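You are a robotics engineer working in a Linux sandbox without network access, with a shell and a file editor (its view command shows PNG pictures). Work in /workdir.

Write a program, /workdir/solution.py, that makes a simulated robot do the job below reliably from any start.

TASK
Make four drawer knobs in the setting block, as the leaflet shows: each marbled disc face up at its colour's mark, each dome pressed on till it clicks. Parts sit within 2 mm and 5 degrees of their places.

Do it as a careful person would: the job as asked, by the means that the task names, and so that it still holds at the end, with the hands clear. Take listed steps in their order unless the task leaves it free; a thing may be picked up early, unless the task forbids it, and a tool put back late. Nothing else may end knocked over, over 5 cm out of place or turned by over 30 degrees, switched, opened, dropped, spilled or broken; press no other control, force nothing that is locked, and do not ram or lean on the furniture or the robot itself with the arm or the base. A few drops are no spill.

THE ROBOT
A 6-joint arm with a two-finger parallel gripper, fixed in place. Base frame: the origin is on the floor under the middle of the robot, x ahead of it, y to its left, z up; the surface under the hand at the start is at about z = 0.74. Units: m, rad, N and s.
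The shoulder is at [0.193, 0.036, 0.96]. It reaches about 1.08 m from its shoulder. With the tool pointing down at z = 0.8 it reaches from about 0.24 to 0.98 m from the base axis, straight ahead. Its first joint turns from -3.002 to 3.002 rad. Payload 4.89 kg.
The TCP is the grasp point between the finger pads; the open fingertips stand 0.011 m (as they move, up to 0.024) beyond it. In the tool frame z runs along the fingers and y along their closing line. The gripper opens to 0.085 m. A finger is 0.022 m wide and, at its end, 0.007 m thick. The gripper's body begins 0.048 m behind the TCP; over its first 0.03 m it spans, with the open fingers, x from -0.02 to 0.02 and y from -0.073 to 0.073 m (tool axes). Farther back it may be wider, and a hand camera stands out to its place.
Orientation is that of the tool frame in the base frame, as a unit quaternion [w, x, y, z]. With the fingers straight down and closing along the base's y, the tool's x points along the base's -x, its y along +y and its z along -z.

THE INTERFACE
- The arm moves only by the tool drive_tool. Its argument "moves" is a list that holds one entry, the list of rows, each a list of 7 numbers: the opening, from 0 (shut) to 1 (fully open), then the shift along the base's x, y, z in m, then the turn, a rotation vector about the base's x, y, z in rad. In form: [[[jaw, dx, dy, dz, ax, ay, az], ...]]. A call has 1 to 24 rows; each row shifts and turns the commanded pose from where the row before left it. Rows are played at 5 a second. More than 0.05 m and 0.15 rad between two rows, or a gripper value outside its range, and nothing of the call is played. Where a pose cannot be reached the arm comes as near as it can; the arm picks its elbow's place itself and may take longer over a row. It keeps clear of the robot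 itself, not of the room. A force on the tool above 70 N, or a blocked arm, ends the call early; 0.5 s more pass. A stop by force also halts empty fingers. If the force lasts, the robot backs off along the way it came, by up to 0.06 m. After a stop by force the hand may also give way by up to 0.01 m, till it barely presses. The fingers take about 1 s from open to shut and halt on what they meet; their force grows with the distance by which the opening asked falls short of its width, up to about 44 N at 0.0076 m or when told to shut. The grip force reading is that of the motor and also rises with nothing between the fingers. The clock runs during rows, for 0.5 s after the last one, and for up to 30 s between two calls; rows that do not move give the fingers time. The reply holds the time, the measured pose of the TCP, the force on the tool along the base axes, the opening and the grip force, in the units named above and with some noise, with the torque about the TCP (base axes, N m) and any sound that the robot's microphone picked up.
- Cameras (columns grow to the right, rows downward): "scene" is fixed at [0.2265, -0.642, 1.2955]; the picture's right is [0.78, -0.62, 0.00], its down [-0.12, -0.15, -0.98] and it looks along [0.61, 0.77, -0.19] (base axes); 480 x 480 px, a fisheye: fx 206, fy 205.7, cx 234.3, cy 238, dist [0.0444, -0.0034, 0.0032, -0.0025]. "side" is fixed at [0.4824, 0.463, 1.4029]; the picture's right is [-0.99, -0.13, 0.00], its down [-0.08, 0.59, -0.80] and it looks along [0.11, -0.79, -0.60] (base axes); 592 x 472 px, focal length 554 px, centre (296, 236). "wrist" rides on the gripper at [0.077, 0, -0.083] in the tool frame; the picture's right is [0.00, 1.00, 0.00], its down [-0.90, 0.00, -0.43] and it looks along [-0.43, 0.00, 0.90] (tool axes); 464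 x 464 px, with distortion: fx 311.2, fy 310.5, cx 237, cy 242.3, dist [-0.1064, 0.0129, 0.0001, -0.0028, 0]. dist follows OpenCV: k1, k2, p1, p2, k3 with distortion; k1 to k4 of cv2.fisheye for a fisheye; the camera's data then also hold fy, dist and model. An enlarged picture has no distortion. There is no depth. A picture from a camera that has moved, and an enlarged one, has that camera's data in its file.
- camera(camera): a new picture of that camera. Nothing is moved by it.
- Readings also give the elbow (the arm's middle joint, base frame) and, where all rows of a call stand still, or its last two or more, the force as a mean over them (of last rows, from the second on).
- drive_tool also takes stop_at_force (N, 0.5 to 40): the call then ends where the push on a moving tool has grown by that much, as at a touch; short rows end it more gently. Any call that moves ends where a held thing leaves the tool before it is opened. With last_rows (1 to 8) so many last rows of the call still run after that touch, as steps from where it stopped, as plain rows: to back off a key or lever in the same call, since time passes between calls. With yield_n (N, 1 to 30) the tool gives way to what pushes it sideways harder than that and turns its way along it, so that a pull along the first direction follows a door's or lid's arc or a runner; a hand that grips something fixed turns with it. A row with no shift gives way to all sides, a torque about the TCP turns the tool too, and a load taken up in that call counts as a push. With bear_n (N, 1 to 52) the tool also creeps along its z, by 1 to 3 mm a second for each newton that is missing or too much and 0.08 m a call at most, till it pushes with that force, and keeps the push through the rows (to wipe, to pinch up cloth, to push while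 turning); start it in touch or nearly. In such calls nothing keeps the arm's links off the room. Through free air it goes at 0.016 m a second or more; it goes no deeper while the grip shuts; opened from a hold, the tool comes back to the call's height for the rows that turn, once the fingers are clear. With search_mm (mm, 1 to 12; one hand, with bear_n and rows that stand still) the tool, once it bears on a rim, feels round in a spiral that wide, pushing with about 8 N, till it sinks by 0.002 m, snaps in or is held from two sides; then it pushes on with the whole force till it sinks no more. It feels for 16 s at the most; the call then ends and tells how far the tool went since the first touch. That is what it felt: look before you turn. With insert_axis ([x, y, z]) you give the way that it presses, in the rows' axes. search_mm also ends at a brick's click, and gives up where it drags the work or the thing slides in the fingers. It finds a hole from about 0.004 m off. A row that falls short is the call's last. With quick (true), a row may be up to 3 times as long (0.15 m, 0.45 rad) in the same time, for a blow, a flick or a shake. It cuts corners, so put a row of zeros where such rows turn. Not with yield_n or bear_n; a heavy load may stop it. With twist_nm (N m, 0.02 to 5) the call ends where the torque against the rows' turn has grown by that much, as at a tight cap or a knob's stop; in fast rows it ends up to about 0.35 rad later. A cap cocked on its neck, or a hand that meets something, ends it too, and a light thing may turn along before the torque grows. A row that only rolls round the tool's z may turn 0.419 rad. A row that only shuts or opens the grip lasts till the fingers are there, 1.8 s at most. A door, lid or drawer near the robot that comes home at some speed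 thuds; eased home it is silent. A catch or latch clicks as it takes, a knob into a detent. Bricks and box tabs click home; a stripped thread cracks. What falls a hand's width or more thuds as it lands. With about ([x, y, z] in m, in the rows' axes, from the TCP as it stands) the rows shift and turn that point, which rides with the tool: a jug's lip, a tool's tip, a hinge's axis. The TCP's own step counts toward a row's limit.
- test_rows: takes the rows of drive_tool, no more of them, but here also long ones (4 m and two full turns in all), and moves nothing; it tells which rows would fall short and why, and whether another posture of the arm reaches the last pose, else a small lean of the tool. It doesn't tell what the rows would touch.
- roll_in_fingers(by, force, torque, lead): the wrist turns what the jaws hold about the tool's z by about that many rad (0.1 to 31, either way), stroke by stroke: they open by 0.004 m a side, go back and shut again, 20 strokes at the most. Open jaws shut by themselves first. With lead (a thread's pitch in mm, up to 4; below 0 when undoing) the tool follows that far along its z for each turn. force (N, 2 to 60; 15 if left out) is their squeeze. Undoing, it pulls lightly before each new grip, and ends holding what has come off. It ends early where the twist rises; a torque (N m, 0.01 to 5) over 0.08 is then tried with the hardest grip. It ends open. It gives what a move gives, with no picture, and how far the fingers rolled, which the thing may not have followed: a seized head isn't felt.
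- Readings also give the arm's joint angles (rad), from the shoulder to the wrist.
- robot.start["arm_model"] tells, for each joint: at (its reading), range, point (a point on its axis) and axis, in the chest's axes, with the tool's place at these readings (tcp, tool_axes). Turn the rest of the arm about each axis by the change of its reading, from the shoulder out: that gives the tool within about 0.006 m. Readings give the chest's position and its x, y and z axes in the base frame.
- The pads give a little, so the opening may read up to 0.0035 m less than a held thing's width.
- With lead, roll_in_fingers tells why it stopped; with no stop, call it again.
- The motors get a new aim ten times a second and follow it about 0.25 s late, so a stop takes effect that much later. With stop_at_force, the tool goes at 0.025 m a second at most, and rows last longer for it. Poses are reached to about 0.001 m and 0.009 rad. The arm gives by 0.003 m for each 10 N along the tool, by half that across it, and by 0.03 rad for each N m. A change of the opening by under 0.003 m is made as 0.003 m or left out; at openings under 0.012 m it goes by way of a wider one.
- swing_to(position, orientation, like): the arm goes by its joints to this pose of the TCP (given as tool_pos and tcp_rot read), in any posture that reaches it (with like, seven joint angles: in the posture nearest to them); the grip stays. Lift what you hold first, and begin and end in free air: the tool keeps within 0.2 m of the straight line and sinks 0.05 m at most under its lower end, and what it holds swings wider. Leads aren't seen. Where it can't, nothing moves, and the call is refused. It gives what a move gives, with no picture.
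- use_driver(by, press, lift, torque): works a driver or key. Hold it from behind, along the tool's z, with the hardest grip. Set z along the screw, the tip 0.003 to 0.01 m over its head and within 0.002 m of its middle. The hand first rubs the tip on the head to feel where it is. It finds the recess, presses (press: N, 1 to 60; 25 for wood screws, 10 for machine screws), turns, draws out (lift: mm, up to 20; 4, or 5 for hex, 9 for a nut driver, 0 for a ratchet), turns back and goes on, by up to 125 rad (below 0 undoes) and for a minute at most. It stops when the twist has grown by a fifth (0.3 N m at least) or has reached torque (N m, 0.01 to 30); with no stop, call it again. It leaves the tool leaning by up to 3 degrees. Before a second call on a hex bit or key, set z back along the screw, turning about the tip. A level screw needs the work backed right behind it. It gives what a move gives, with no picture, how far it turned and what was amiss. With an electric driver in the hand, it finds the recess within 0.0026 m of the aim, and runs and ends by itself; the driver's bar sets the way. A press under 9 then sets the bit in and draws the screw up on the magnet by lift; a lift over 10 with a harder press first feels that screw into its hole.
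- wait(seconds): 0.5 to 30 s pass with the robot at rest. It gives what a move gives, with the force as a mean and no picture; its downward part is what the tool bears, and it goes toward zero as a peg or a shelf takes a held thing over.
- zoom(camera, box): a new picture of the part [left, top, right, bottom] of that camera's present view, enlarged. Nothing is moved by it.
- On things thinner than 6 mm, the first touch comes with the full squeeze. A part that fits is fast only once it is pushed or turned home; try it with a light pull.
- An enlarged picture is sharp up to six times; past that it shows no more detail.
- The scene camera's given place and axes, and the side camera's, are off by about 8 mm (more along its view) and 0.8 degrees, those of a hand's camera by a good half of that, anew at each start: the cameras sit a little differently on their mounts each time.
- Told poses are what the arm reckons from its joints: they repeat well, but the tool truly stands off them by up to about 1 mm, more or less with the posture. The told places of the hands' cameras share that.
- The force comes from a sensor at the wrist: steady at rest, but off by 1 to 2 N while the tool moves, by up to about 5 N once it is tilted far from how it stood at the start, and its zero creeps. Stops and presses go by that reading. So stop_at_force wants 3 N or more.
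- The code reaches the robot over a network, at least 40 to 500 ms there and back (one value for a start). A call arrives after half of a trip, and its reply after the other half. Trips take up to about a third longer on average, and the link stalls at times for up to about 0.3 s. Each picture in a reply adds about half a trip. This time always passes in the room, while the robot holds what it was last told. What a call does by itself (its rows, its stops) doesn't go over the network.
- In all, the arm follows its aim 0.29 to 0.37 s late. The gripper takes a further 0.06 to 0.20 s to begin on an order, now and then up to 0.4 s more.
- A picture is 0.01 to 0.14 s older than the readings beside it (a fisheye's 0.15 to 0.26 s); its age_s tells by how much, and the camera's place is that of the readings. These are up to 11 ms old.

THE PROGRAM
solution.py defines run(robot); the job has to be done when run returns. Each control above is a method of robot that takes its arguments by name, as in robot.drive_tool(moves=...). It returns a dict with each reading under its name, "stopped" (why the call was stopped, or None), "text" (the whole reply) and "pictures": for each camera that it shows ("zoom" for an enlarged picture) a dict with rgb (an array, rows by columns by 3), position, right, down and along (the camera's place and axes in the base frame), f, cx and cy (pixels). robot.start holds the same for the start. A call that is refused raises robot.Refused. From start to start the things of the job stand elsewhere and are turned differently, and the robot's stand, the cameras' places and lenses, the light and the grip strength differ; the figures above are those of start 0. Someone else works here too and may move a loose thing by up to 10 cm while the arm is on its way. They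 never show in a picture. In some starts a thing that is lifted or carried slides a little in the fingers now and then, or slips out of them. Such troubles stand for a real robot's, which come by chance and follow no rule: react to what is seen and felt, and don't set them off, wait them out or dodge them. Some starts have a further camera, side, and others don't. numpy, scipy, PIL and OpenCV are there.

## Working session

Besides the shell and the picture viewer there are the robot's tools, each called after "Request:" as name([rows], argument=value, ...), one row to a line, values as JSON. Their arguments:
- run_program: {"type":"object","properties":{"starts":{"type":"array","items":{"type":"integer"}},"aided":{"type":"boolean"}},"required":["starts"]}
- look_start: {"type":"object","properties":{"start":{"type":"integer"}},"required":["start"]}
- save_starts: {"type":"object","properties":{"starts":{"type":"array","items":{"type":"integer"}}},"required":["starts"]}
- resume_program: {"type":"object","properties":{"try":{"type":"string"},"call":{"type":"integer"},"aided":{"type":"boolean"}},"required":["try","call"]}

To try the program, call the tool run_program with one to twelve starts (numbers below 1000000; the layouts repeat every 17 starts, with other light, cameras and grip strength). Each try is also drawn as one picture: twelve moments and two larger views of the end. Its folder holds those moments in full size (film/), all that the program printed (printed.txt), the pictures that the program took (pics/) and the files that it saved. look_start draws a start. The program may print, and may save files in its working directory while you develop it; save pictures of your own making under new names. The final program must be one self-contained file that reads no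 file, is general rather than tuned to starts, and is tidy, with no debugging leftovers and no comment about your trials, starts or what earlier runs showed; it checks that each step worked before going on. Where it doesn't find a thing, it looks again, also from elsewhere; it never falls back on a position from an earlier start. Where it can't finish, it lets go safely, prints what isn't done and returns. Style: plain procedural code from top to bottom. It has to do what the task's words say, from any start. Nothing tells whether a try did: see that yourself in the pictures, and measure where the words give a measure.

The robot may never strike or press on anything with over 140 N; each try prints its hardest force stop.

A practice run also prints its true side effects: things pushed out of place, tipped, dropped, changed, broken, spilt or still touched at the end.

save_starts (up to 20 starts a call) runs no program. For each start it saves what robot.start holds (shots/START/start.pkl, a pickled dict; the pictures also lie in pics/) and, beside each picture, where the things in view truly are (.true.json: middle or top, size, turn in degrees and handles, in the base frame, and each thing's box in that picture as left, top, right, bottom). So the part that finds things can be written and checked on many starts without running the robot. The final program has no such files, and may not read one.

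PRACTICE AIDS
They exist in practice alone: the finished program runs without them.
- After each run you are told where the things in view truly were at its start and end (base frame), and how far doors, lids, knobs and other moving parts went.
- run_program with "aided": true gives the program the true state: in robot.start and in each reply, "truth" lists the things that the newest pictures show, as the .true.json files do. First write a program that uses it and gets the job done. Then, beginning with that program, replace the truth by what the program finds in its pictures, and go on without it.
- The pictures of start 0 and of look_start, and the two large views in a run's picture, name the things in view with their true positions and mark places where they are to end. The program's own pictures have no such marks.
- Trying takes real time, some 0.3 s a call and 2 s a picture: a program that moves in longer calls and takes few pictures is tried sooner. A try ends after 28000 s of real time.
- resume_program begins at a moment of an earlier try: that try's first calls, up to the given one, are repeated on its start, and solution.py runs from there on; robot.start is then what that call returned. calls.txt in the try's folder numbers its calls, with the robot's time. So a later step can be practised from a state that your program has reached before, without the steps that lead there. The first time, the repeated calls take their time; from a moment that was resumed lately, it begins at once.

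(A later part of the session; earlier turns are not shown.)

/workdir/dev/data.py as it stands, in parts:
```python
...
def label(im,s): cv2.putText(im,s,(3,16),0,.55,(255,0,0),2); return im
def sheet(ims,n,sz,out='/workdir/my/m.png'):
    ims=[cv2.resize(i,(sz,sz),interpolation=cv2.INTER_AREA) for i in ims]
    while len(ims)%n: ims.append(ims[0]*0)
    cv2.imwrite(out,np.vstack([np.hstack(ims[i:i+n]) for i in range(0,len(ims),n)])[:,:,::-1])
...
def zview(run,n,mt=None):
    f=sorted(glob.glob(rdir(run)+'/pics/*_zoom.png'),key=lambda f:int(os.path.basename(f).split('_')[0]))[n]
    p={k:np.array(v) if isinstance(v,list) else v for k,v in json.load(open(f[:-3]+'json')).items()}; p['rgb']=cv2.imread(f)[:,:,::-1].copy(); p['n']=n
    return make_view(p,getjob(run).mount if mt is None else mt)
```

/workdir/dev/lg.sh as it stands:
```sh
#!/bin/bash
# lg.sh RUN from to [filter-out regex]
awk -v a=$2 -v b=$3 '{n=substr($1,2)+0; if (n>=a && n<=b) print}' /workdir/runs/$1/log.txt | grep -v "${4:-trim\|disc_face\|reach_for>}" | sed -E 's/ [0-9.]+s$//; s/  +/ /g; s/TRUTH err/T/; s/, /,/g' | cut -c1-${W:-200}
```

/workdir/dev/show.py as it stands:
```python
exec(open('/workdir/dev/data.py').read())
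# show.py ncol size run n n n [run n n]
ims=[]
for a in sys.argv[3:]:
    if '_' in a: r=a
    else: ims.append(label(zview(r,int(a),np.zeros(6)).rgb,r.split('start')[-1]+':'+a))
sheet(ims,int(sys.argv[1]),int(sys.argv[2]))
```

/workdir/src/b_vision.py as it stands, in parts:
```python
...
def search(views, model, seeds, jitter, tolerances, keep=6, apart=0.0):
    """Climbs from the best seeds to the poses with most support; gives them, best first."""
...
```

```bash
cd /workdir && W=190 dev/lg.sh 010_start3 428 790 "trim\|reach_for>\|fit_level\|fit_one>" | head -120
```

```text
c428 fit_one DONE ('disc',1) t=611.3
c428 look_over> disc[584.5,-570.5,739.1]
c435 spot_parts [94,95] disc 417,-648,777 t17 0.62 | 614,-533,754 t33 0.50 | 673,-537,751 t12 0.47 | 486,-593,764 t8 0.42 | 556,-533,751 t37 0.52 | 682,-603,760 t28 0.47 | 396,-679,734 t24 0
c441 fit_part [96,97] disc [561.4,-537.6,744.7] tilt 13.7 dir -50 0.25 T [166.4,-9.6,-39.3] tilt 0 hover -14.4
c441 inspect None
c447 fit_part [98,99] disc [620.2,-539.6,744.4] tilt 15.6 dir -50 0.27 T [217.2,51.4,-39.6] tilt 0 hover -14.3
c447 inspect None
c453 fit_part [100,101] disc [678.1,-540.1,744.4] tilt 13.6 dir -47 0.25 T [275.1,50.9,-39.6] tilt 0 hover -14.7
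c453 inspect None
c453 look_over> disc[652.1,-644.2,739.1]
c459 spot_parts [102,103] disc 533,-588,744 t78 0.58 | 674,-538,750 t29 0.53 | 616,-534,755 t39 0.44 | 473,-736,736 t18 0.41 | 559,-533,758 t44 0.41 | 560,-601,750 t54 0.37 | 684,-603,751 t6
c465 fit_part [104,105] disc [540.1,-589.1,743.1] tilt 79.5 dir -92 0.48 T [137.1,1.9,-40.9] tilt 0 hover -33.5
c465 inspect None
c471 fit_part [106,107] disc [677.5,-538.1,746.2] tilt 17.6 dir -28 0.22 T [274.5,52.9,-37.8] tilt 0 hover -13.7
c471 inspect None
c477 fit_part [108,109] disc [619.7,-539.3,744.2] tilt 12.6 dir -46 0.26 T [216.7,51.7,-39.8] tilt 0 hover -14.8
c477 inspect None
c477 look_over> disc[682.8,-577.0,739.1]
c483 spot_parts [110,111] disc 876,-663,754 t47 0.66 | 874,-688,759 t52 0.66 | 878,-573,747 t42 0.65 | 877,-623,754 t49 0.64 | 676,-535,744 t32 0.53 | 619,-533,749 t31 0.46 | 685,-604,753 t1
c483 SETBACK in views_round there is no room to look
c483 look_over> disc[476.2,-452.7,739.1]
c489 spot_parts [112,113] disc 386,-466,779 t25 0.72 | 400,-535,765 t27 0.70 | 398,-583,769 t33 0.68 | 486,-597,753 t37 0.51 | 419,-608,750 t21 0.52 | 476,-512,747 t17 0.50 | 667,-528,760 t1
c495 fit_part [114,115] disc [480.5,-598.0,757.1] tilt 36.0 dir 80 0.34 T [77.5,-7.0,-26.9] tilt 0 hover -14.3
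c495 inspect None
c501 fit_part [116,117] disc [481.9,-515.1,738.8] tilt 5.8 dir 140 0.33 T [86.9,12.9,-45.2] tilt 0 hover -18.9
c501 inspect None
c507 fit_part [118,119] disc [561.7,-537.3,744.7] tilt 15.9 dir -38 0.24 T [166.7,-9.3,-39.3] tilt 0 hover -14.4
c507 inspect None
c507 look_over> disc[397.0,-558.2,739.1]
c513 spot_parts [120,121] disc 387,-466,781 t9 0.76 | 408,-649,781 t29 0.72 | 325,-721,751 t48 0.76 | 402,-593,761 t3 0.59 | 377,-495,776 t17 0.56 | 395,-533,759 t12 0.56 | 480,-515,744 t13 
c519 fit_part [122,123] disc [322.9,-726.8,753.7] tilt 52.3 dir -90 0.53 T [-87.1,-74.8,-30.3] tilt 0 hover -43.8
c519 disc_face {'gold': 0.0,'teal': 0.0,'purple': 0.0,'pink': 0.0} marb 0.86
c519 inspect ('[322.9,-726.8,753.7] tilt 52.3 dir -90',0)
c521 reach_for [318.8,-709.0,770.6] turn -15 lean [ 8. -23.] grip [-10.0,0.0,22.8] tilt 105.0 dir 180 seatable False
c522 fit_part [124] disc [320.0,-725.2,753.7] tilt 52.3 dir -90 0.53 T [-90.0,-73.2,-30.3] tilt 0 hover -43.8
c522 SETBACK in pick_up the disc is no longer where it was
c523 look_over> disc[322.9,-726.8,739.1]
c529 spot_parts [125,126] disc 403,-591,773 t11 0.71 | 416,-654,762 t11 0.57 | 370,-657,769 t36 0.56 | 472,-610,752 t29 0.50 | 275,-789,780 t36 0.45 | 246,-784,777 t35 0.39 | 309,-789,779 t2
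c535 fit_part [127,128] disc [476.4,-602.9,743.6] tilt 32.7 dir -2 0.35 T [73.4,-11.9,-40.4] tilt 0 hover -27.1
c535 inspect None
c535 look_over> disc[584.1,-570.4,739.1]
c541 spot_parts [129,130] disc 417,-646,778 t20 0.69 | 672,-535,750 t19 0.50 | 614,-533,755 t33 0.44 | 398,-676,743 t15 0.44 | 684,-605,757 t35 0.47 | 555,-535,747 t37 0.46 | 486,-597,763 t2
c547 fit_part [131,132] disc [684.1,-605.9,757.4] tilt 38.2 dir -43 0.24 T [274.1,46.1,-26.6] tilt 0 hover -14.4
c547 inspect None
c553 fit_part [133,134] disc [677.6,-540.1,745.1] tilt 13.1 dir -45 0.24 T [274.6,50.9,-38.9] tilt 0 hover -14.0
c553 inspect None
c559 fit_part [135,136] disc [561.7,-537.7,744.9] tilt 11.6 dir -52 0.23 T [166.7,-9.7,-39.1] tilt 0 hover -14.2
c559 inspect None
c559 look_over> disc[651.7,-644.0,739.1]
c565 spot_parts [137,138] disc 671,-535,759 t20 0.52 | 614,-536,748 t38 0.46 | 477,-733,741 t31 0.45 | 558,-528,748 t35 0.41 | 685,-609,757 t21 0.42 | 561,-602,749 t39 0.37 | 610,-605,749 t4
c571 fit_part [139,140] disc [619.4,-537.4,744.7] tilt 16.4 dir -18 0.22 T [216.4,53.6,-39.3] tilt 0 hover -15.5
c571 inspect None
c577 fit_part [141,142] disc [671.4,-539.7,749.3] tilt 20.1 dir -75 0.25 T [268.4,51.3,-34.7] tilt 0 hover -12.5
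c577 inspect None
c577 look_over> disc[682.4,-576.8,739.1]
c583 spot_parts [143,144] disc 872,-640,757 t41 0.65 | 874,-734,756 t45 0.58 | 675,-535,751 t33 0.53 | 617,-534,751 t23 0.48 | 680,-601,759 t34 0.44 | 607,-604,756 t32 0.38 | 558,-532,752 t3
c583 SETBACK in views_round there is no room to look
c583 look_over> disc[475.8,-452.5,739.1]
c589 spot_parts [145,146] disc 387,-467,774 t20 0.68 | 399,-534,766 t24 0.73 | 405,-597,773 t18 0.59 | 641,-643,749 t42 0.53 | 487,-596,755 t33 0.47 | 474,-511,750 t23 0.47 | 554,-534,752 t2
c595 fit_part [147,148] disc [639.0,-639.3,744.6] tilt 50.6 dir -92 0.28 T [229.0,12.7,-39.4] tilt 0 hover -8.4
c595 inspect None
c601 fit_part [149,150] disc [480.8,-597.1,757.5] tilt 33.5 dir 72 0.31 T [77.8,-6.1,-26.5] tilt 0 hover -13.2
c601 inspect None
c607 fit_part [151,152] disc [480.7,-514.3,741.4] tilt 5.7 dir -146 0.35 T [85.7,13.7,-42.6] tilt 0 hover -18.0
c607 inspect None
c607 look_over> disc[397.0,-558.2,739.1]
c613 spot_parts [153,154] disc 325,-720,752 t46 0.77 | 388,-466,784 t18 0.72 | 371,-720,758 t51 0.76 | 410,-652,777 t28 0.67 | 379,-497,782 t37 0.64 | 415,-594,767 t62 0.60 | 395,-532,760 t1
c619 fit_part [155,156] disc [372.1,-725.7,751.2] tilt 54.7 dir -88 0.60 T [-37.9,-73.7,-32.8] tilt 0 hover -46.7
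c619 disc_face {'gold': 0.0,'teal': 0.0,'purple': 0.0,'pink': 0.0} marb 0.88
c619 inspect ('[372.1,-725.7,751.2] tilt 54.7 dir -88',0)
c619 SETBACK in reach_for there is no room to take a disc
c620 look_over> disc[372.1,-725.7,739.1]
c626 spot_parts [157,158] disc 411,-651,785 t14 0.69 | 467,-603,750 t59 0.71 | 395,-592,762 t45 0.67 | 371,-656,766 t44 0.54 | 419,-583,757 t10 0.50 | 305,-803,753 t7 0.43
c632 fit_part [159,160] disc [471.2,-607.6,743.1] tilt 55.4 dir -4 0.52 T [68.2,-16.6,-40.9] tilt 0 hover -31.7
c632 disc_face {'gold': 0.0,'teal': 0.0,'purple': 0.0,'pink': 0.0} marb 0.75
c632 inspect ('[471.2,-607.6,743.1] tilt 55.4 dir -4',0)
c632 SETBACK in reach_for there is no room to take a disc
c633 look_over> disc[471.2,-607.6,739.1]
c639 spot_parts [161,162] disc 394,-527,785 t11 0.88 | 386,-466,783 t6 0.79 | 379,-497,784 t40 0.77 | 405,-591,773 t17 0.71 | 408,-651,789 t10 0.62 | 447,-795,746 t43 0.51 | 481,-597,762 t17
c645 fit_part [163,164] disc [393.6,-527.6,788.0] tilt 3.3 dir 101 0.65 T [-1.4,0.4,4.0] tilt 0 hover -5.1
c645 disc_face {'gold': 0.0,'teal': 0.0,'purple': 0.86,'pink': 0.0} marb 1.62
c645 inspect ('[393.6,-527.6,788.0] tilt 0.0 dir 0',0)
c645 SETBACK in reach_for there is no room to take a disc
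c646 look_over> disc[393.6,-527.6,739.1]
c652 spot_parts [165,166] disc 385,-465,787 t15 0.79 | 456,-713,750 t42 0.77 | 374,-717,750 t47 0.75 | 424,-716,758 t48 0.74 | 411,-651,778 t33 0.65 | 410,-596,770 t4 0.64 | 396,-533,763 t15
c658 fit_part [167,168] disc [451.2,-719.3,752.0] tilt 53.0 dir -87 0.58 T [41.2,-67.3,-32.0] tilt 0 hover -45.6
c658 disc_face {'gold': 0.0,'teal': 0.0,'purple': 0.0,'pink': 0.0} marb 0.96
c658 inspect ('[451.2,-719.3,752.0] tilt 53.0 dir -87',0)
c660 reach_for [450.4,-704.1,770.7] turn -26 lean [ 0. -15.] grip [-10.0,0.0,21.8] tilt 112.5 dir 180 seatable False
c661 fit_part [169] disc [451.3,-719.0,752.0] tilt 53.0 dir -87 0.46 T [41.3,-67.0,-32.0] tilt 0 hover -45.6
c663 drv [450.1,-703.4,788.4] [-0.5,-0.2,1.7] gap 0.0409 
c664 drv [450.2,-704.3,770.7] [-0.7,-0.8,1.4] gap 0.0409 
c669 SETBACK in pick_up the disc was not gripped as planned
c670 look_over> disc[451.2,-719.3,739.1]
c677 spot_parts [170,171] disc 401,-590,787 t3 0.84 | 418,-649,769 t27 0.72 | 291,-800,764 t49 0.58 | 458,-610,764 t49 0.51 | 363,-592,764 t48 0.47 | 368,-764,758 t42 0.46 | 484,-613,755 t34
c683 fit_part [172,173] disc [401.2,-588.7,788.6] tilt 3.1 dir 89 0.60 T [-1.8,2.3,4.6] tilt 0 hover -4.4
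c683 disc_face {'gold': 0.0,'teal': 0.0,'purple': 0.0,'pink': 0.81} marb 1.56
c683 inspect ('[401.2,-588.7,788.6] tilt 0.0 dir 0',0)
c683 SETBACK in reach_for there is no room to take a disc
c684 look_over> disc[401.2,-588.7,739.1]
c690 spot_parts [174,175] disc 395,-527,785 t13 0.84 | 385,-466,787 t12 0.78 | 379,-497,785 t42 0.74 | 410,-646,774 t7 0.66 | 414,-593,765 t60 0.64 | 444,-779,743 t43 0.62 | 480,-516,746 t13
c696 fit_part [176,177] disc [385.2,-466.4,789.0] tilt 10.6 dir 128 0.54 T [5.2,31.6,5.0] tilt 40 hover -6.1
c696 disc_face {'gold': 1.0,'teal': 0.0,'purple': 0.0,'pink': 0.0} marb 0.32
c696 inspect ('[385.2,-466.4,789.0] tilt 10.6 dir 128',0)
c696 SETBACK in reach_for there is no room to take a disc
c697 look_over> disc[385.2,-466.4,739.1]
c703 spot_parts [178,179] disc 385,-467,788 t13 0.76 | 502,-588,744 t50 0.77 | 411,-654,765 t15 0.68 | 399,-534,774 t24 0.63 | 405,-598,779 t3 0.63 | 471,-512,756 t11 0.50 | 491,-619,746 t21
c709 fit_part [180,181] disc [483.4,-614.2,734.4] tilt 28.4 dir 139 0.24 T [73.4,37.8,-49.6] tilt 0 hover -35.3
c709 inspect None
c715 fit_part [182,183] disc [499.6,-593.3,745.0] tilt 57.4 dir -93 0.45 T [96.6,-2.3,-39.0] tilt 0 hover -30.0
c715 inspect None
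c721 fit_part [184,185] disc [385.0,-466.5,789.4] tilt 13.0 dir 112 0.51 T [5.0,31.5,5.4] tilt 40 hover -6.4
c721 disc_face {'gold': 1.0,'teal': 0.0,'purple': 0.0,'pink': 0.0} marb 0.41
c721 inspect ('[385.0,-466.5,789.4] tilt 13.0 dir 112',0)
c721 SETBACK in reach_for there is no room to take a disc
c722 look_over> disc[385.0,-466.5,739.1]
c728 spot_parts [186,187] disc 385,-468,787 t20 0.77 | 400,-588,765 t27 0.66 | 359,-539,757 t45 0.64 | 399,-532,777 t15 0.65 | 411,-657,763 t13 0.63 | 473,-507,754 t11 0.53 | 423,-612,754 t4
c734 fit_part [188,189] disc [493.4,-616.7,733.4] tilt 16.8 dir 43 0.18 T [83.4,35.3,-50.6] tilt 0 hover -33.4
c734 inspect None
c740 fit_part [190,191] disc [481.3,-515.0,740.9] tilt 8.9 dir 56 0.32 T [86.3,13.0,-43.1] tilt 0 hover -18.6
```

```bash
cd /workdir; W=180 dev/lg.sh 010_start5 334 460 "trim\|reach_for>\|fit_level\|fit_one>\|inspect\|fit_part.* 0.[0-4]. T" | head -40;  W=180 dev/lg.sh 010_start5 690 810 "trim\|reach_for>\|fit_level\|fit_one>\|inspect None\|drv\|fit_part.* 0.[0-4]. T" | head -50; python dev/show.py 4 400 010_start3 120 121 161 162
```

```text
c334 drv [562.2,-344.6,876.8] [0.7,-0.4,-1.5] gap 0.0 stopped in row 17: the held thing left the tool; the commanded pose is now the measured one 
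c334 SETBACK in travel the part slipped in the fingers
c335 look_over> disc[562.2,-344.6,740.0]
c342 spot_parts [73,74] disc 702,-351,742 t2 0.90 | 577,-309,789 t15 0.87 | 525,-344,787 t23 0.79 | 473,-377,783 t9 0.71 | 635,-274,782 t15 0.71 | 729,-529,759 t19 0.55 | 607,-243,
c348 fit_part [75,76] disc [702.3,-351.7,741.4] tilt 1.2 dir 99 0.97 T [0.3,0.3,-0.6] tilt 180 hover -0.9
c348 disc_face {'gold': 0.0,'teal': 0.0,'purple': 0.0,'pink': 0.0} marb 0.10
c350 reach_for [702.3,-351.7,764.3] turn -11 lean [0. 0.] grip [0.0,0.0,22.8] tilt 0.0 dir 180 seatable False
c351 fit_part [77] disc [702.3,-351.7,741.4] tilt 180.0 dir 0 0.99 T [0.3,0.3,-0.6] tilt 180 hover -0.6
c353 drv [702.3,-351.0,782.2] [0.2,-0.6,-1.5] gap 0.0413 
c354 drv [702.4,-351.2,764.7] [0.0,0.3,-1.3] gap 0.0413 
c359 pick_up gap 0.0329
c359 put_down> 
c362 is_bare True [590.8,-5.9,740.0]
c363 fit_part [79] disc [-0.7,-0.1,23.1] tilt 0.0 dir 180 0.96
c363 fit_part [79] disc [-0.2,-0.1,22.4] tilt 0.8 dir 0 0.96
c363 look_at_grip None turn -0 lean [0. 0.] T [0.2,-0.1,-0.9] tilt 180 est tilt 179.8
c367 drv [590.8,-5.7,763.9] [1.2,0.0,-1.6] gap 0.0329 stopped in row 16: touch 
c369 put_down [591.3,-6.0,740.8] tilt 179.6 dir 151turn -20 lean [0. 0.]
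c376 fit_part [80,81] disc [590.7,-6.0,741.3] tilt 1.3 dir 171 0.97 T [-0.3,0.0,-0.7] tilt 180 hover -1.0
c376 disc_face {'gold': 0.0,'teal': 0.0,'purple': 0.0,'pink': 0.0} marb 0.11
c378 reach_for [590.7,-6.0,764.2] turn -19 lean [-0. 0.] grip [0.0,0.0,22.8] tilt 0.0 dir 180 seatable False
c379 fit_part [82] disc [590.4,-5.7,741.3] tilt 180.0 dir 0 0.94 T [-0.6,0.3,-0.7] tilt 180 hover -0.6
c381 drv [590.4,-6.0,782.3] [0.9,0.3,-0.8] gap 0.0408 
c382 drv [590.4,-6.0,764.4] [0.1,0.6,-1.7] gap 0.0408 
c387 pick_up gap 0.0329
c387 put_down> 
c390 is_bare True [590.8,-5.9,740.0]
c391 fit_part [84] disc [0.6,-0.1,23.1] tilt 0.0 dir 180 0.95
c391 fit_part [84] disc [0.7,-0.1,22.9] tilt 0.9 dir 0 0.96
c391 look_at_grip None turn 0 lean [-0. 0.] T [-0.0,0.1,-0.7] tilt 179 est tilt 179.6
c395 drv [591.1,-5.6,764.6] [0.8,-1.4,-1.2] gap 0.0329 stopped in row 17: touch 
c397 put_down [590.6,-5.5,741.5] tilt 179.8 dir -10turn -19 lean [ 0. -0.]
c404 fit_part [85,86] disc [590.6,-5.6,741.2] tilt 1.2 dir 156 0.97 T [-0.4,0.4,-0.8] tilt 180 hover -1.1
c404 disc_face {'gold': 0.0,'teal': 0.0,'purple': 0.0,'pink': 0.0} marb 0.11
c406 reach_for [590.6,-5.6,764.1] turn -19 lean [-0. 0.] grip [0.0,0.0,22.8] tilt 0.0 dir 180 seatable False
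c407 fit_part [87] disc [590.4,-5.8,741.2] tilt 180.0 dir 0 0.94 T [-0.6,0.2,-0.8] tilt 180 hover -0.8
c409 drv [590.6,-5.7,781.9] [-0.2,-0.5,-0.6] gap 0.0413 
c410 drv [590.9,-5.9,764.1] [0.3,-1.3,-1.0] gap 0.0413 
c415 pick_up gap 0.0329
c415 put_down> 
c690 fit_part [156,157] disc [528.0,-343.7,787.9] tilt 6.3 dir 162 0.71 hover -6.9
c690 disc_face {'gold': 0.01,'teal': 0.0,'purple': 0.0,'pink': 0.78} marb 1.45
c690 inspect ('[528.0,-343.7,787.9] tilt 6.3 dir 162',3)
c690 SETBACK in reach_for there is no room to take a disc
c691 look_over> disc[528.0,-343.7,740.0]
c697 spot_parts [158,159] disc 577,-309,787 t11 0.87 | 475,-378,777 t17 0.80 | 398,-467,755 t33 0.74 | 633,-274,786 t12 0.74 | 529,-344,783 t31 0.73 | 558,-276,766 t44 0.63 | 619,-
c703 fit_part [160,161] disc [397.9,-463.5,764.4] tilt 20.6 dir 82 0.58 hover 7.8
c703 disc_face {'gold': 0.0,'teal': 0.0,'purple': 0.0,'pink': 0.0} marb 0.58
c703 inspect ('[397.9,-463.5,764.4] tilt 20.6 dir 82',3)
c705 reach_for [398.9,-455.9,784.8] turn -45 lean [ 0. -21.] grip [0.0,0.0,21.8] tilt 180.0 dir 0 seatable True
c706 fit_part [162] disc [398.3,-460.5,764.4] tilt 20.6 dir 82 0.59 hover 7.8
c706 SETBACK in pick_up the disc is no longer where it was
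c707 look_over> disc[397.9,-463.5,740.0]
c713 spot_parts [163,164] disc 398,-464,765 t20 0.78 | 476,-379,777 t24 0.76 | 276,-541,764 t5 0.67 | 517,-350,772 t32 0.67 | 447,-562,753 t39 0.67 | 349,-565,751 t13 0.62 | 334,-3
c719 fit_part [165,166] disc [274.7,-542.2,761.2] tilt 14.8 dir 134 0.51 hover -1.9
c719 disc_face {'gold': 0.0,'teal': 0.0,'purple': 0.0,'pink': 0.0} marb 0.30
c719 inspect ('[274.7,-542.2,761.2] tilt 14.8 dir 134',3)
c721 reach_for [270.8,-538.2,782.3] turn -16 lean [ 10. -11.] grip [0.0,0.0,21.8] tilt 180.0 dir 0 seatable True
c722 fit_part [167] disc [274.9,-541.4,761.2] tilt 14.8 dir 134 0.57 hover -1.9
c730 pick_up gap 0.0336
c732 SETBACK in travel the part slipped in the fingers
c733 look_over> disc[349.8,-501.5,740.0]
c740 spot_parts [168,169] disc 397,-464,766 t12 0.75 | 475,-380,777 t10 0.72 | 447,-562,752 t44 0.69 | 307,-456,763 t17 0.70 | 333,-396,753 t1 0.62 | 349,-563,750 t7 0.65 | 397,-48
c746 fit_part [170,171] disc [305.8,-455.3,763.8] tilt 2.4 dir 126 0.65 hover 3.8
c746 disc_face {'gold': 0.0,'teal': 0.0,'purple': 0.0,'pink': 0.0} marb 0.28
c746 inspect ('[305.8,-455.3,763.8] tilt 0.0 dir 0',3)
c748 reach_for [305.8,-455.3,785.6] turn -18 lean [-0. 0.] grip [0.0,0.0,21.8] tilt 180.0 dir 0 seatable True
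c749 fit_part [172] disc [306.3,-455.8,763.8] tilt 0.0 dir 0 0.67 hover 3.8
c757 pick_up gap 0.0336
c760 fit_part [173] blank [474.0,-378.0,774.2] tilt 0.0 dir 0 0.90 hover -33.5
c761 fit_part [174] disc [1.0,0.3,21.5] tilt 180.0 dir 0 0.44
c761 fit_part [174] disc [3.8,-0.0,21.6] tilt 152.5 dir 0 0.82
c761 look_at_grip None turn -17 lean [-0. 0.] est tilt 27.1
c763 lower_into got -8.5 of -6.6 off [0.0,0.2]
c764 SETBACK in seat there is no room at the setting block
c765 put_down> 
c768 is_bare False [590.8,-5.9,740.0]
c771 is_bare True [550.8,-465.9,740.0]
c772 fit_part [177] disc [4.3,-0.1,21.6] tilt 152.5 dir 0 0.85
c772 fit_part [177] disc [4.4,-0.1,21.3] tilt 151.4 dir 0 0.85
c772 look_at_grip None turn -0 lean [-1. 0.] est tilt 27.2
c778 put_down [550.9,-466.1,755.0] tilt 28.6 dir 130turn -7 lean [-0. -1.]
c781 fit_part [178] blank [473.9,-377.7,774.2] tilt 0.0 dir 0 0.89 hover -33.5
c781 disc_face {'gold': 0.79,'teal': 0.0,'purple': 0.0,'pink': 0.0} marb 1.38
c785 touch -3.9
c786 SETBACK in check_disc the disc does not lie flat in its cup
c787 look_over> disc[550.9,-466.1,740.0]
c794 spot_parts [179,180] disc 474,-378,784 t6 0.80 | 554,-471,753 t13 0.67 | 523,-346,771 t17 0.70 | 580,-309,771 t14 0.70 | 447,-561,754 t23 0.60 | 398,-464,764 t7 0.61 | 620,-63
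c800 fit_part [181,182] disc [553.6,-470.0,754.4] tilt 2.8 dir 154 0.69 hover 11.6
c800 disc_face {'gold': 0.0,'teal': 0.0,'purple': 0.0,'pink': 0.0} marb 0.16
```

View /workdir/my/m.png

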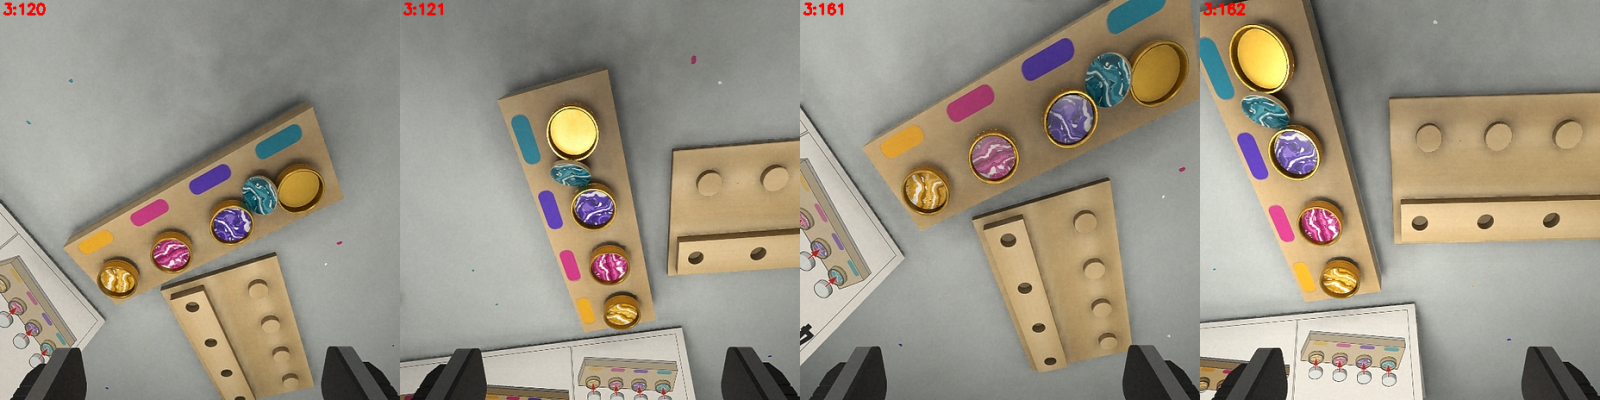

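```bash
cd /workdir && cat dev/data.py && cat > dev/slides.py <<'EOF'
import re,sys,glob
for f in sorted(glob.glob('runs/%s_start*/log.txt'%sys.argv[1])):
    L=open(f).read().split('\n'); plan=''
    for i,l in enumerate(L):
        if ' reach_for [' in l: plan=re.search(r'grip (.*) seatable',l).group(1)
        if 'look_at_grip' in l and 'TRUTH' in l:
            a,b=[re.sub(r'.*fit_part |\s[0-9.]+s$','',x) for x in L[i-2:i]]
            e=eval(re.search(r'err (\[.*?\])',l).group(1)); t=float(re.search(r'\] tilt (\d+)',l).group(1)); et=float(re.search(r'est tilt ([\d.]+)',l).group(1))
            sa,sb=float(a.split()[-1]),float(b.split()[-1])
            if max(map(abs,e))>1.6 or abs(t-et)>3 or sb-sa>0.15:
                print(f[14:-8],l.split()[0],'plan',plan,'|',a,'|',' '.join(b.split()[2:]),'| err',e,'tilt',t,et)
EOF
python dev/slides.py 010 | sed 's/, /,/g; s/tilt /t/g; s/ dir /d/g'
```

```text
import pickle,glob,os,time
import json,sys
for _f in sorted(glob.glob('/workdir/src/[a-z]_*.py')): exec(compile(open(_f).read(),_f,'exec'))
np.set_printoptions(precision=2,suppress=True,linewidth=170)
def load(run,tag): return [pickle.load(open(f,'rb')) for f in sorted(glob.glob(f'{run}/k*_{tag}.pkl'))]
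def truth(run): return pickle.load(open(f'{run}/T.pkl','rb'))
def tblock(T):
    tb=[t for t in T if 'setting block' in t['name']][0]; y=math.radians(tb['yaw'])
    return np.r_[np.array(tb['centre'])+[-0.007*math.sin(y),0.007*math.cos(y),0.016],y]
def mount(run):
    f=f'{run}/mount.npy'
    if not os.path.exists(f):
        x0=tblock(truth(run)); m=block_model(range(4)); V=[make_view(k['pic'],np.zeros(6)) for k in load(run,'cal')]; E=[]
        for v in V:
            seeds=np.array([np.r_[p,x0[3]] for z in (-.006,0,.006) for p in grid_round(x0[:3]+z*UP,.012,.003).reshape(-1,3)])
            x=search([v],m,seeds,(.002,.002,.003,.02),(.002,.001),3)[0]; x=refine([v],m,x,(.002,.002,.002,.02)); E.append(nearest_edges(v,m,x,2))
        o=least_squares(lambda p:np.concatenate([edge_errors(make_view(v.picture,p[:6]),m,p[6:],e) for v,e in zip(V,E)]),np.r_[np.zeros(6),x0],loss='cauchy',f_scale=.4,x_scale=1e-3)
        print(run,o.x[:6]*1000,(o.x[6:]-x0)*1000,np.median(abs(o.fun)).round(3)); np.save(f,o.x[:6])
    return np.load(f)
def overlay(v,model,pose,col=(255,0,0),im=None):
    im=v.rgb.copy() if im is None else im
    px,n,l,_=picture_outline(v,model,pose[None])
    for q,w in zip(px[0],l[0]):
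        if w>0 and abs(q).max()<2000: cv2.circle(im,tuple(np.round(q*8).astype(int).tolist()),8,col,-1,cv2.LINE_AA,3)
    return im
def label(im,s): cv2.putText(im,s,(3,16),0,.55,(255,0,0),2); return im
def sheet(ims,n,sz,out='/workdir/my/m.png'):
    ims=[cv2.resize(i,(sz,sz),interpolation=cv2.INTER_AREA) for i in ims]
    while len(ims)%n: ims.append(ims[0]*0)
    cv2.imwrite(out,np.vstack([np.hstack(ims[i:i+n]) for i in range(0,len(ims),n)])[:,:,::-1])
RUNS=[f'/workdir/runs/005_start{s}' for s in (1,3,5,6,7,8,10,11,12,13,14)]

def rdir(run): return run if '/' in run else '/workdir/runs/'+run
def getjob(run,call=99999):
    fs=[f for f in sorted(glob.glob(rdir(run)+'/job*.pkl')) if int(os.path.basename(f)[3:7])<=call]
    return SimpleNamespace(**pickle.load(open(fs[-1],'rb')))
def zview(run,n,mt=None):
    f=sorted(glob.glob(rdir(run)+'/pics/*_zoom.png'),key=lambda f:int(os.path.basename(f).split('_')[0]))[n]
    p={k:np.array(v) if isinstance(v,list) else v for k,v in json.load(open(f[:-3]+'json')).items()}; p['rgb']=cv2.imread(f)[:,:,::-1].copy(); p['n']=n
    return make_view(p,getjob(run).mount if mt is None else mt)
0 c133 plan [0.0,0.0,30.6] t180.0d0 | [34] blank [2.6,0.1,30.8] t180.0d0 0.70 | [0.5,0.2,35.2] t179.9d180 0.97 | err [-0.1,0.4,0.6] t0.0 0.4
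1 c224 plan [-5.2,0.0,26.2] t150.0d0 | [52] blank [-5.8,-1.4,25.4] t150.0d0 0.64 | [-8.6,-0.8,31.5] t164.0d0 0.96 | err [-1.5,-0.7,-6.5] t2.0 14.3
1 c234 plan [-5.2,0.0,26.2] t150.0d0 | [54] blank [-8.4,-0.6,31.5] t164.0d0 0.84 | [-10.8,-0.5,34.4] t149.8d0 0.86 | err [0.9,-1.5,-6.0] t15.0 0.3
1 c245 plan [-5.2,0.0,26.2] t150.0d0 | [56] blank [-8.2,-0.6,31.5] t164.0d0 0.83 | [-5.5,-0.7,29.2] t164.7d0 0.93 | err [-0.2,-0.9,-6.5] t14.0 0.3
1 c257 plan [-5.2,0.0,26.2] t150.0d0 | [59] blank [-7.9,-0.9,31.5] t164.0d0 0.77 | [-7.5,-0.9,31.5] t166.3d0 0.77 | err [2.2,-0.8,-5.2] t30.0 16.0
1 c611 plan [2.8,0.0,19.7] t150.0d180 | [131] dome [3.4,-0.7,19.6] t150.0d180 0.85 | [1.9,-0.6,22.1] t153.5d180 0.91 | err [1.1,-0.9,3.5] t153.0 29.9
1 c676 plan [3.1,0.0,19.6] t157.5d180 | [144] dome [4.0,-0.0,19.4] t157.5d180 0.92 | [3.3,-0.1,20.2] t160.0d180 0.94 | err [1.4,-0.4,2.6] t159.0 22.6
1 c755 plan [3.1,0.0,19.6] t157.5d180 | [161] dome [1.7,-0.6,20.7] t157.5d180 0.87 | [1.0,-0.6,21.4] t160.3d180 0.90 | err [0.8,-0.4,2.7] t160.0 22.2
1 c818 plan [3.1,0.0,19.6] t157.5d180 | [173] dome [0.8,-0.2,21.0] t157.5d180 0.90 | [0.1,-0.3,21.7] t160.0d180 0.92 | err [1.4,0.1,3.3] t159.0 22.5
11 c135 plan [0.0,0.0,30.6] t180.0d0 | [33] blank [2.3,-0.4,30.3] t180.0d0 0.65 | [0.8,-0.3,31.8] t179.5d180 0.97 | err [-0.3,1.0,-0.9] t1.0 0.6
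11 c199 plan [5.2,0.0,30.2] t150.0d180 | [46] blank [5.7,0.2,30.3] t150.0d180 0.67 | [4.3,0.2,31.7] t149.1d180 0.87 | err [0.8,-0.0,-1.2] t1.0 0.9
3 c60 plan [0.0,0.0,30.6] t180.0d0 | [17] blank [0.3,-0.2,30.5] t180.0d0 0.96 | [-1.9,-0.2,32.7] t178.3d180 0.95 | err [-1.8,1.2,-0.2] t0.0 0.3
3 c68 plan [0.0,0.0,30.6] t180.0d0 | [19] blank [0.3,-0.6,30.5] t180.0d0 0.96 | [-1.8,-0.6,32.5] t178.4d180 0.95 | err [-2.0,1.0,-1.1] t0.0 0.1
3 c79 plan [0.0,0.0,30.6] t180.0d0 | [21] blank [0.3,-0.6,30.5] t180.0d0 0.96 | [-1.7,-0.6,32.5] t178.4d180 0.95 | err [-1.9,1.3,-0.8] t0.0 0.3
3 c91 plan [0.0,0.0,30.6] t180.0d0 | [23] blank [0.1,-0.7,30.5] t180.0d0 0.96 | [-2.1,-0.7,32.7] t178.2d180 0.97 | err [-1.8,0.7,-0.4] t0.0 0.4
3 c228 plan [0.0,0.0,30.6] t180.0d0 | [55] blank [0.1,0.1,30.1] t180.0d0 0.96 | [-0.1,0.1,30.2] t179.7d0 0.96 | err [-2.0,1.3,-1.2] t1.0 0.3
5 c250 plan [0.0,0.0,21.8] t180.0d0 | [58] disc [-0.8,0.5,21.8] t180.0d0 0.58 | [1.9,0.3,21.3] t166.7d0 0.94 | err [-0.7,0.5,0.7] t15.0 13.3
```

```bash
cd /workdir && W=260 dev/lg.sh 010_start3 772 800 "trim\|reach_for>\|fit_one>"; grep "map_work" runs/010_start3/log.txt;  W=260 dev/lg.sh 010_start16 400 416 "trim\|reach_for>\|fit_one>"; W=200 dev/lg.sh 010_start16 578 610 "trim\|fit_one>"
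```

```text
c772 fit_part [200,201] disc [408.7,-724.1,749.9] tilt 54.9 dir -87 0.58 T [-1.3,-72.1,-34.1] tilt 0 hover -48.0
c772 disc_face {'gold': 0.0,'teal': 0.0,'purple': 0.0,'pink': 0.0} marb 0.93
c772 inspect ('[408.7,-724.1,749.9] tilt 54.9 dir -87',0)
c772 SETBACK in reach_for there is no room to take a disc
c773 look_over> dome[26.1,-572.5,739.1]
c774 TEST would fall short: row 21 (row 21: the arm would meet the robot's body; short by 0.018 m and 0.017 rad; no clear posture reaches the last pose from here; it does with the 
c780 fit_level [202,203] [25.8,-572.2,739.1] yaw 177.4 0.96
c780 fit_level [202,203] [26.2,-571.5,739.1] yaw 177.3 0.84
c780 spot_parts [202,203] dome 88,-536,768 t2 0.91 | 134,-634,759 t5 0.79 | -19,-525,763 t14 0.66 | 11,-620,767 t14 0.68 | -58,-489,762 t104 0.49 | 2,-488,767 t99 0.46 | -99,-555,759 t96 0.34
c785 drv [88.7,-452.4,835.6] [-0.3,-0.2,1.4] gap 0.0847 
c786 SETBACK in travel the arm did not get where it was sent
c786 look_over> dome[20.1,-672.4,739.1]
c787 TEST would fall short: row 20,21 (row 20: the arm would meet the robot's body; short by 0.012 m and 0.035 rad; no clear posture reaches the last pose from here; it does with 
c793 fit_level [205,206] [26.1,-572.4,739.1] yaw 177.4 0.75
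c793 fit_level [205,206] [26.5,-571.9,739.1] yaw 177.3 0.74
c793 spot_parts [205,206] dome 88,-536,767 t31 0.87 | 134,-634,760 t12 0.76 | -20,-525,764 t23 0.75 | 10,-622,762 t26 0.66 | 151,-576,767 t84 0.39 | -94,-546,765 t103 0.35 | -164,-835,756 t92 0.32
c798 drv [87.6,-452.0,834.4] [0.0,-0.1,1.4] gap 0.0847 
c799 SETBACK in travel the arm did not get where it was sent
c799 look_over> dome[-73.5,-576.4,739.1]
c800 TEST would fall short: row 2,3,4,5,6,7,8,9,10,11,12,13,14,15,16,17,18,19,20,21 (row 2: the arm would meet the robot's body; short by 0.011 m and 0.017 rad; 
c33  map_work {'rack': '[586.0, -572.2, 739.1] yaw 178.3', 'domes': '[26.1, -572.5, 739.1] yaw 177.3'}[273.8, -739.1, 739.1] yaw -176.4 4.3s
c400 fit_one DONE ('disc',3) t=590.8
c400 look_over> dome[534.7,-69.9,740.4]
c407 fit_level [88,89] [534.6,-69.7,740.4] yaw 254.5 0.96
c407 fit_level [88,89] [534.1,-69.5,740.4] yaw 254.5 0.88
c407 spot_parts [88,89] dome 429,18,754 t7 0.92 | 394,-101,755 t2 0.78 | 542,-87,757 t1 0.73 | 583,-1,763 t4 0.76 | 435,-132,762 t101 0.49 | 461,-45,753 t97 0.49 | 517,-197,764 t83 0.43
c412 drv [356.6,47.5,837.6] [0.4,-0.1,-0.2] gap 0.0852 
c413 SETBACK in travel the arm did not get where it was sent
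c413 look_over> dome[633.6,-84.4,740.4]
c578 SETBACK in travel the arm did not get where it was sent
c578 look_over> dome[560.6,211.9,740.4]
c584 spot_parts [124,125] dome 472,240,791 t22 0.85 | 532,221,792 t23 0.85 | 593,206,786 t29 0.64 | 520,182,775 t87 0.65 | 462,201,764 t109 0.57 | 609,388,762 t39 0.50 | 587,161,760 t85 0.48
c593 fit_part [126,127,128] dome [531.6,220.7,791.9] tilt 172.5 dir -179 0.76 T [0.6,-0.3,-3.1] tilt 0 hover -19.9
c593 fit_part [126,127,128] dome [531.6,220.8,795.7] tilt 5.0 dir 22 0.82 T [0.6,-0.2,0.7] tilt 0 hover -17.0
c593 inspect ('[531.6,220.8,795.7] tilt 5.0 dir 22',2)
c593 reach_for> [0.53159,0.22085,0.79574,0.08152,0.03225,0.99615]
c593 SETBACK in reach_for there is no room to take a dome
c594 look_over> dome[531.6,220.8,740.4]
c600 spot_parts [129,130] dome 532,221,794 t20 0.84 | 471,239,792 t20 0.79 | 594,205,786 t30 0.69 | 522,179,764 t89 0.63 | 461,196,762 t82 0.61 | 621,197,753 t20 0.47 | 586,161,761 t85 0.48
c609 fit_part [131,132,133] dome [472.7,238.2,795.5] tilt 5.2 dir 38 0.83 T [0.7,0.2,0.5] tilt 0 hover -17.1
c609 fit_part [131,132,133] dome [471.8,238.0,792.1] tilt 173.1 dir -139 0.81 T [-0.2,0.0,-2.9] tilt 0 hover -19.8
c609 inspect ('[472.7,238.2,795.5] tilt 5.2 dir 38',2)
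c609 reach_for> [0.47265,0.2382,0.79549,0.0713,0.05613,0.99587]
c609 SETBACK in reach_for there is no room to take a dome
c610 look_over> dome[472.7,238.2,740.4]
```

```bash
cd /workdir && sed -n '783,787p' runs/010_start3/calls.txt | cut -c1-420; sed -n '410,413p' runs/010_start16/calls.txt | cut -c1-420; ls runs/010_start3 | grep -v job; W=200 dev/lg.sh 010_start3 15 86 "reach_for>\|fit_one>\|spot_parts\|disc_face\|inspect"
```

```text
783 1108.9 s zoom
784 1109.3 s test_rows
785 1111.5 s drive_tool
786 1113.1 s drive_tool
787 1113.3 s test_rows
410 606.1 s zoom
411 606.3 s test_rows
412 607.9 s drive_tool
413 609.6 s drive_tool
calls.txt
film
film.png
log.txt
pics
printed.txt
solution.py
c15 fit_level [1] [401.9,-556.5,767.7] yaw -82.3 0.98
c15 fit_level [2] [401.5,-561.3,768.2] yaw -82.3 0.97
c15 fit_level [3] [402.0,-561.8,770.8] yaw -82.3 0.97
c15 fit_level [4] [396.9,-563.6,768.1] yaw -82.4 0.97
c15 calibrate [-2.1,-2.4,-5.1,3.4,-0.8,8.3][396.9,-558.2,771.1] yaw -82.8('teal','purple','pink','gold')
c33 fit_level [5,6,7] [273.8,-739.1,739.1] yaw -176.4 0.61
c33 fit_level [8,9,10,5,6,7] [586.0,-572.2,739.1] yaw -1.7 0.62
c33 fit_level [8,9,10,5,6,7] [26.1,-572.5,739.1] yaw -2.7 0.55
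c33 map_work {'rack': '[586.0,-572.2,739.1] yaw 178.3','domes': '[26.1,-572.5,739.1] yaw 177.3'}[273.8,-739.1,739.1] yaw -176.4
c33 look_over> blank[586.0,-572.2,739.1]
c39 fit_level [11,12] [584.8,-570.9,739.1] yaw 178.3 0.87
c39 fit_level [11,12] [584.5,-570.3,739.1] yaw 178.3 0.77
c45 fit_part [13,14] blank [551.9,-608.2,764.4] tilt 1.1 dir -148 0.86 T [-1.1,-0.2,-1.6] tilt 0 hover -12.6
c47 reach_for [551.9,-608.2,795.1] turn -9 lean [0. 0.] grip [0.0,0.0,30.6] tilt 180.0 dir 0 seatable True
c48 fit_part [15] blank [551.8,-607.6,764.4] tilt 0.0 dir 0 0.97 T [-1.2,0.4,-1.6] tilt 0 hover -12.5
c50 drv [552.2,-607.7,812.9] [0.0,-0.5,-0.2] gap 0.0473 
c51 drv [552.1,-607.5,794.9] [-0.3,-0.4,-0.3] gap 0.0473 
c54 trim off [0.4,-0.0,-0.2] aim [0.2,-0.1,0.0]
c56 pick_up gap 0.0385
c59 fit_level [16] [384.8,-465.9,771.1] yaw -82.8 0.94
c60 fit_part [17] blank [0.3,-0.2,30.5] tilt 180.0 dir 0 0.96
c60 fit_part [17] blank [-1.9,-0.2,32.7] tilt 178.3 dir 180 0.95
c60 look_at_grip None turn -14 lean [0. 0.] T [-1.8,1.2,-0.2] tilt 0 est tilt 0.3
c62 drv [385.4,-466.3,821.3] [0.2,0.1,-0.2] gap 0.0385 
c62 trim off [0.2,-0.2,2.9] aim [0.1,-0.1,3.0]
c63 drv [385.3,-465.9,817.2] [0.5,0.0,-1.0] gap 0.0385 stopped in row 7: touch 
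c63 lower_into got 1.2 of 14.5 off [0.1,0.2]
c67 fit_level [18] [384.6,-466.1,771.1] yaw -82.8 0.93
c68 fit_part [19] blank [0.3,-0.6,30.5] tilt 180.0 dir 0 0.96
c68 fit_part [19] blank [-1.8,-0.6,32.5] tilt 178.4 dir 180 0.95
c68 look_at_grip None turn -15 lean [-0. -0.] T [-2.0,1.0,-1.1] tilt 0 est tilt 0.1
c70 drv [385.1,-466.6,821.5] [0.2,-0.2,-0.4] gap 0.0385 
c73 trim off [0.6,-0.0,3.1] aim [0.3,-0.1,3.1]
c74 drv [385.7,-466.5,817.0] [0.3,-0.4,-0.4] gap 0.0385 stopped in row 7: touch 
c74 lower_into got 1.4 of 14.5 off [0.4,-0.3]
c78 fit_level [20] [384.7,-465.8,771.1] yaw -82.8 0.93
c79 fit_part [21] blank [0.3,-0.6,30.5] tilt 180.0 dir 0 0.96
c79 fit_part [21] blank [-1.7,-0.6,32.5] tilt 178.4 dir 180 0.95
c79 look_at_grip None turn -14 lean [-0. -0.] T [-1.9,1.3,-0.8] tilt 0 est tilt 0.3
c81 drv [385.0,-465.5,821.3] [0.2,0.2,-0.3] gap 0.0385 
c84 trim off [-0.2,0.4,3.1] aim [0.2,0.3,3.1]
c85 drv [385.3,-465.3,817.0] [0.4,-0.7,-0.6] gap 0.0385 stopped in row 6: touch 
c85 lower_into got 1.4 of 14.5 off [-0.1,0.6]
c86 SETBACK in seat the blank does not go in
```

```bash
cd /workdir && W=170 dev/lg.sh 010_start1 548 970 "trim\|reach_for>\|fit_one>\|spot_parts\|disc_face\|fit_level\|is_bare\|put_down>\|fit_part\|drv\|pick_up gap" | sed 's/look_at_grip None//; s/seatable//' | head -64
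```

```text
c548 fit_one DONE ('dome',0) t=849.9
c548 look_over> dome[380.1,-495.9,739.8]
c564 inspect ('[465.6,-579.3,748.0] tilt 180.0 dir -180',1)
c566 reach_for [463.3,-566.2,767.6] turn -25 lean [ -0. -38.] grip [1.4,0.0,23.6] tilt 37.5 dir 0  False
c580  turn -0 lean [ 0. -0.] T [-0.5,-0.3,0.0] tilt 143 est tilt 143.0
c586 put_down [590.1,-18.1,760.6] tilt 89.9 dir 160turn -17 lean [-0. 53.]
c596 inspect ('[593.1,-19.2,756.1] tilt 92.3 dir -20',1)
c598 reach_for [610.8,-25.6,762.7] turn -17 lean [ 0. 62.] grip [2.8,0.0,19.7] tilt 150.0 dir 180  False
c611  turn -0 lean [-0. -0.] T [1.1,-0.9,3.5] tilt 153 est tilt 29.9
c617 put_down [589.9,-18.1,751.6] tilt 0.3 dir -19turn -18 lean [ -0. -30.]
c627 inspect ('[590.6,-18.3,747.7] tilt 180.0 dir -180',1)
c629 reach_for [578.1,-13.8,767.3] turn -19 lean [ -0. -38.] grip [1.4,0.0,23.6] tilt 37.5 dir 0  False
c645  turn -0 lean [ 0. -0.] T [-0.6,-0.9,-0.9] tilt 143 est tilt 142.8
c651 put_down [629.5,41.8,756.8] tilt 90.2 dir 170turn -14 lean [-0. 52.]
c661 inspect ('[634.0,41.0,755.9] tilt 91.9 dir -10',1)
c663 reach_for [653.1,37.5,759.9] turn -14 lean [-0. 69.] grip [3.1,0.0,19.6] tilt 157.5 dir 180  False
c676  turn -0 lean [-0. 0.] T [1.4,-0.4,2.6] tilt 159 est tilt 22.6
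c682 put_down [630.1,22.5,751.2] tilt 0.4 dir 112turn -12 lean [ -0. -23.]
c692 inspect ('[630.1,21.5,747.7] tilt 180.0 dir -180',1)
c694 reach_for [617.0,23.8,767.4] turn -12 lean [ 0. -38.] grip [1.4,0.0,23.6] tilt 37.5 dir 0  False
c707  turn -0 lean [0. 0.] T [-0.8,-0.3,0.2] tilt 143 est tilt 142.5
c713 put_down [629.8,22.6,756.8] tilt 90.0 dir 170turn -12 lean [ 0. 52.]
c723 inspect ('[630.4,22.1,756.0] tilt 88.3 dir 169',1)
c723 SETBACK in fit_one the dome did not come to lie upright
c724 look_over> dome[629.8,22.6,739.8]
c739 inspect ('[633.8,21.4,756.1] tilt 91.9 dir -11',1)
c741 reach_for [653.0,17.8,760.1] turn -12 lean [-0. 69.] grip [3.1,0.0,19.6] tilt 157.5 dir 180  False
c755  turn 0 lean [-0. -0.] T [0.8,-0.4,2.7] tilt 160 est tilt 22.2
c761 put_down [630.0,22.3,753.6] tilt 0.2 dir 112turn -12 lean [ -0. -22.]
c771 inspect ('[630.5,21.7,747.9] tilt 180.0 dir -180',1)
c773 reach_for [617.5,24.0,767.5] turn -12 lean [ 0. -38.] grip [1.4,0.0,23.6] tilt 37.5 dir 0  False
c786  turn -0 lean [0. 0.] T [-0.9,-0.9,1.0] tilt 142 est tilt 142.2
c792 put_down [629.9,22.5,757.6] tilt 90.2 dir 170turn -12 lean [ 0. 52.]
c802 inspect ('[633.7,21.6,756.1] tilt 91.8 dir -11',1)
c804 reach_for [652.8,18.1,760.1] turn -12 lean [-0. 69.] grip [3.1,0.0,19.6] tilt 157.5 dir 180  False
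c818  turn 0 lean [ 0. -0.] T [1.4,0.1,3.3] tilt 159 est tilt 22.5
c824 put_down [630.3,21.7,751.3] tilt 0.2 dir 106turn -13 lean [ -0. -23.]
c834 inspect ('[630.3,21.0,748.0] tilt 180.0 dir -180',1)
c836 reach_for [617.3,23.3,767.6] turn -12 lean [ 0. -38.] grip [1.4,0.0,23.6] tilt 37.5 dir 0  False
c849  turn -0 lean [-0. 0.] T [-0.4,-0.3,0.9] tilt 143 est tilt 142.3
c855 put_down [629.5,22.2,757.3] tilt 90.2 dir 170turn -12 lean [-0. 52.]
c865 inspect ('[629.8,21.7,755.9] tilt 88.1 dir 170',1)
c867 reach_for [613.2,24.7,768.9] turn -13 lean [ 0. -36.] grip [-6.1,0.0,20.3] tilt 127.5 dir 0  False
c880  turn -0 lean [ 0. -0.] T [-0.6,-0.7,0.6] tilt 55 est tilt 52.7
c882 SETBACK in travel the part slipped in the fingers
c883 look_over> dome[642.2,20.8,739.8]
c899 inspect ('[642.4,19.3,748.0] tilt 0.0 dir 0',1)
c901 reach_for [642.4,19.3,768.4] turn -12 lean [0. 0.] grip [0.0,0.0,20.4] tilt 180.0 dir 0  True
c911  turn -8 lean [-0. 0.] T [-0.9,0.1,0.0] tilt 0 est tilt 0.2
c914 lower_into got 2.8 of 3.8 off [0.6,0.2]
c923 touch 1.9
c933 fit_one DONE ('dome',1) t=1446.5
c933 look_over> dome[380.2,-495.8,739.8]
c949 inspect ('[385.6,-591.2,755.0] tilt 30.7 dir -48',2)
c951 reach_for [389.4,-590.3,776.7] turn -6 lean [-10. 14.] grip [-4.6,0.0,21.5] tilt 165.0 dir 180  True
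c960 SETBACK in seat there is no room at the setting block
c966  turn -0 lean [ 0. -0.] T [-0.5,-0.5,-0.3] tilt 15 est tilt 14.9
c968 SETBACK in travel the part slipped in the fingers
c969 look_over> dome[581.6,-14.5,739.8]
```

```bash
cd /workdir
cat > /tmp/t.py <<'EOF'
exec(open('/workdir/dev/data.py').read())
ims=[]
for run,n,kind,g in (('010_start1',52,'blank',None),('010_start11',46,'blank',None),('010_start5',58,'disc',None),('010_start5',75,'',None),('010_start1',128,'',None),('010_start1',129,'',None),('010_start1',131,'',None),('010_start1',57,'',None)):
    v=zview(run,n); ims.append(label(v.rgb.copy(),f'{run[9:]}:{n}'))
sheet(ims,4,400)
EOF
python /tmp/t.py
cat src/[a-z]_*.py > solution.py; cat >> solution.py <<'EOF'

def run(robot):
    r = robot.start
    print({k: v for k, v in r.items() if k in ('text',)})
    r = robot.drive_tool(moves=[[[1, 0, 0, 0, 0, 0, 0]]]); print(r['text'][:600])
    r = robot.test_rows(moves=[[[1, 0, 0, 0.015, 0, 0, 0]]]); print(r['text'][:600])
    r = robot.drive_tool(moves=[[[1, 0, 0, 0.015, 0, 0, 0]]]); print(r['text'][:900])
EOF
```

```text
(no output)
```

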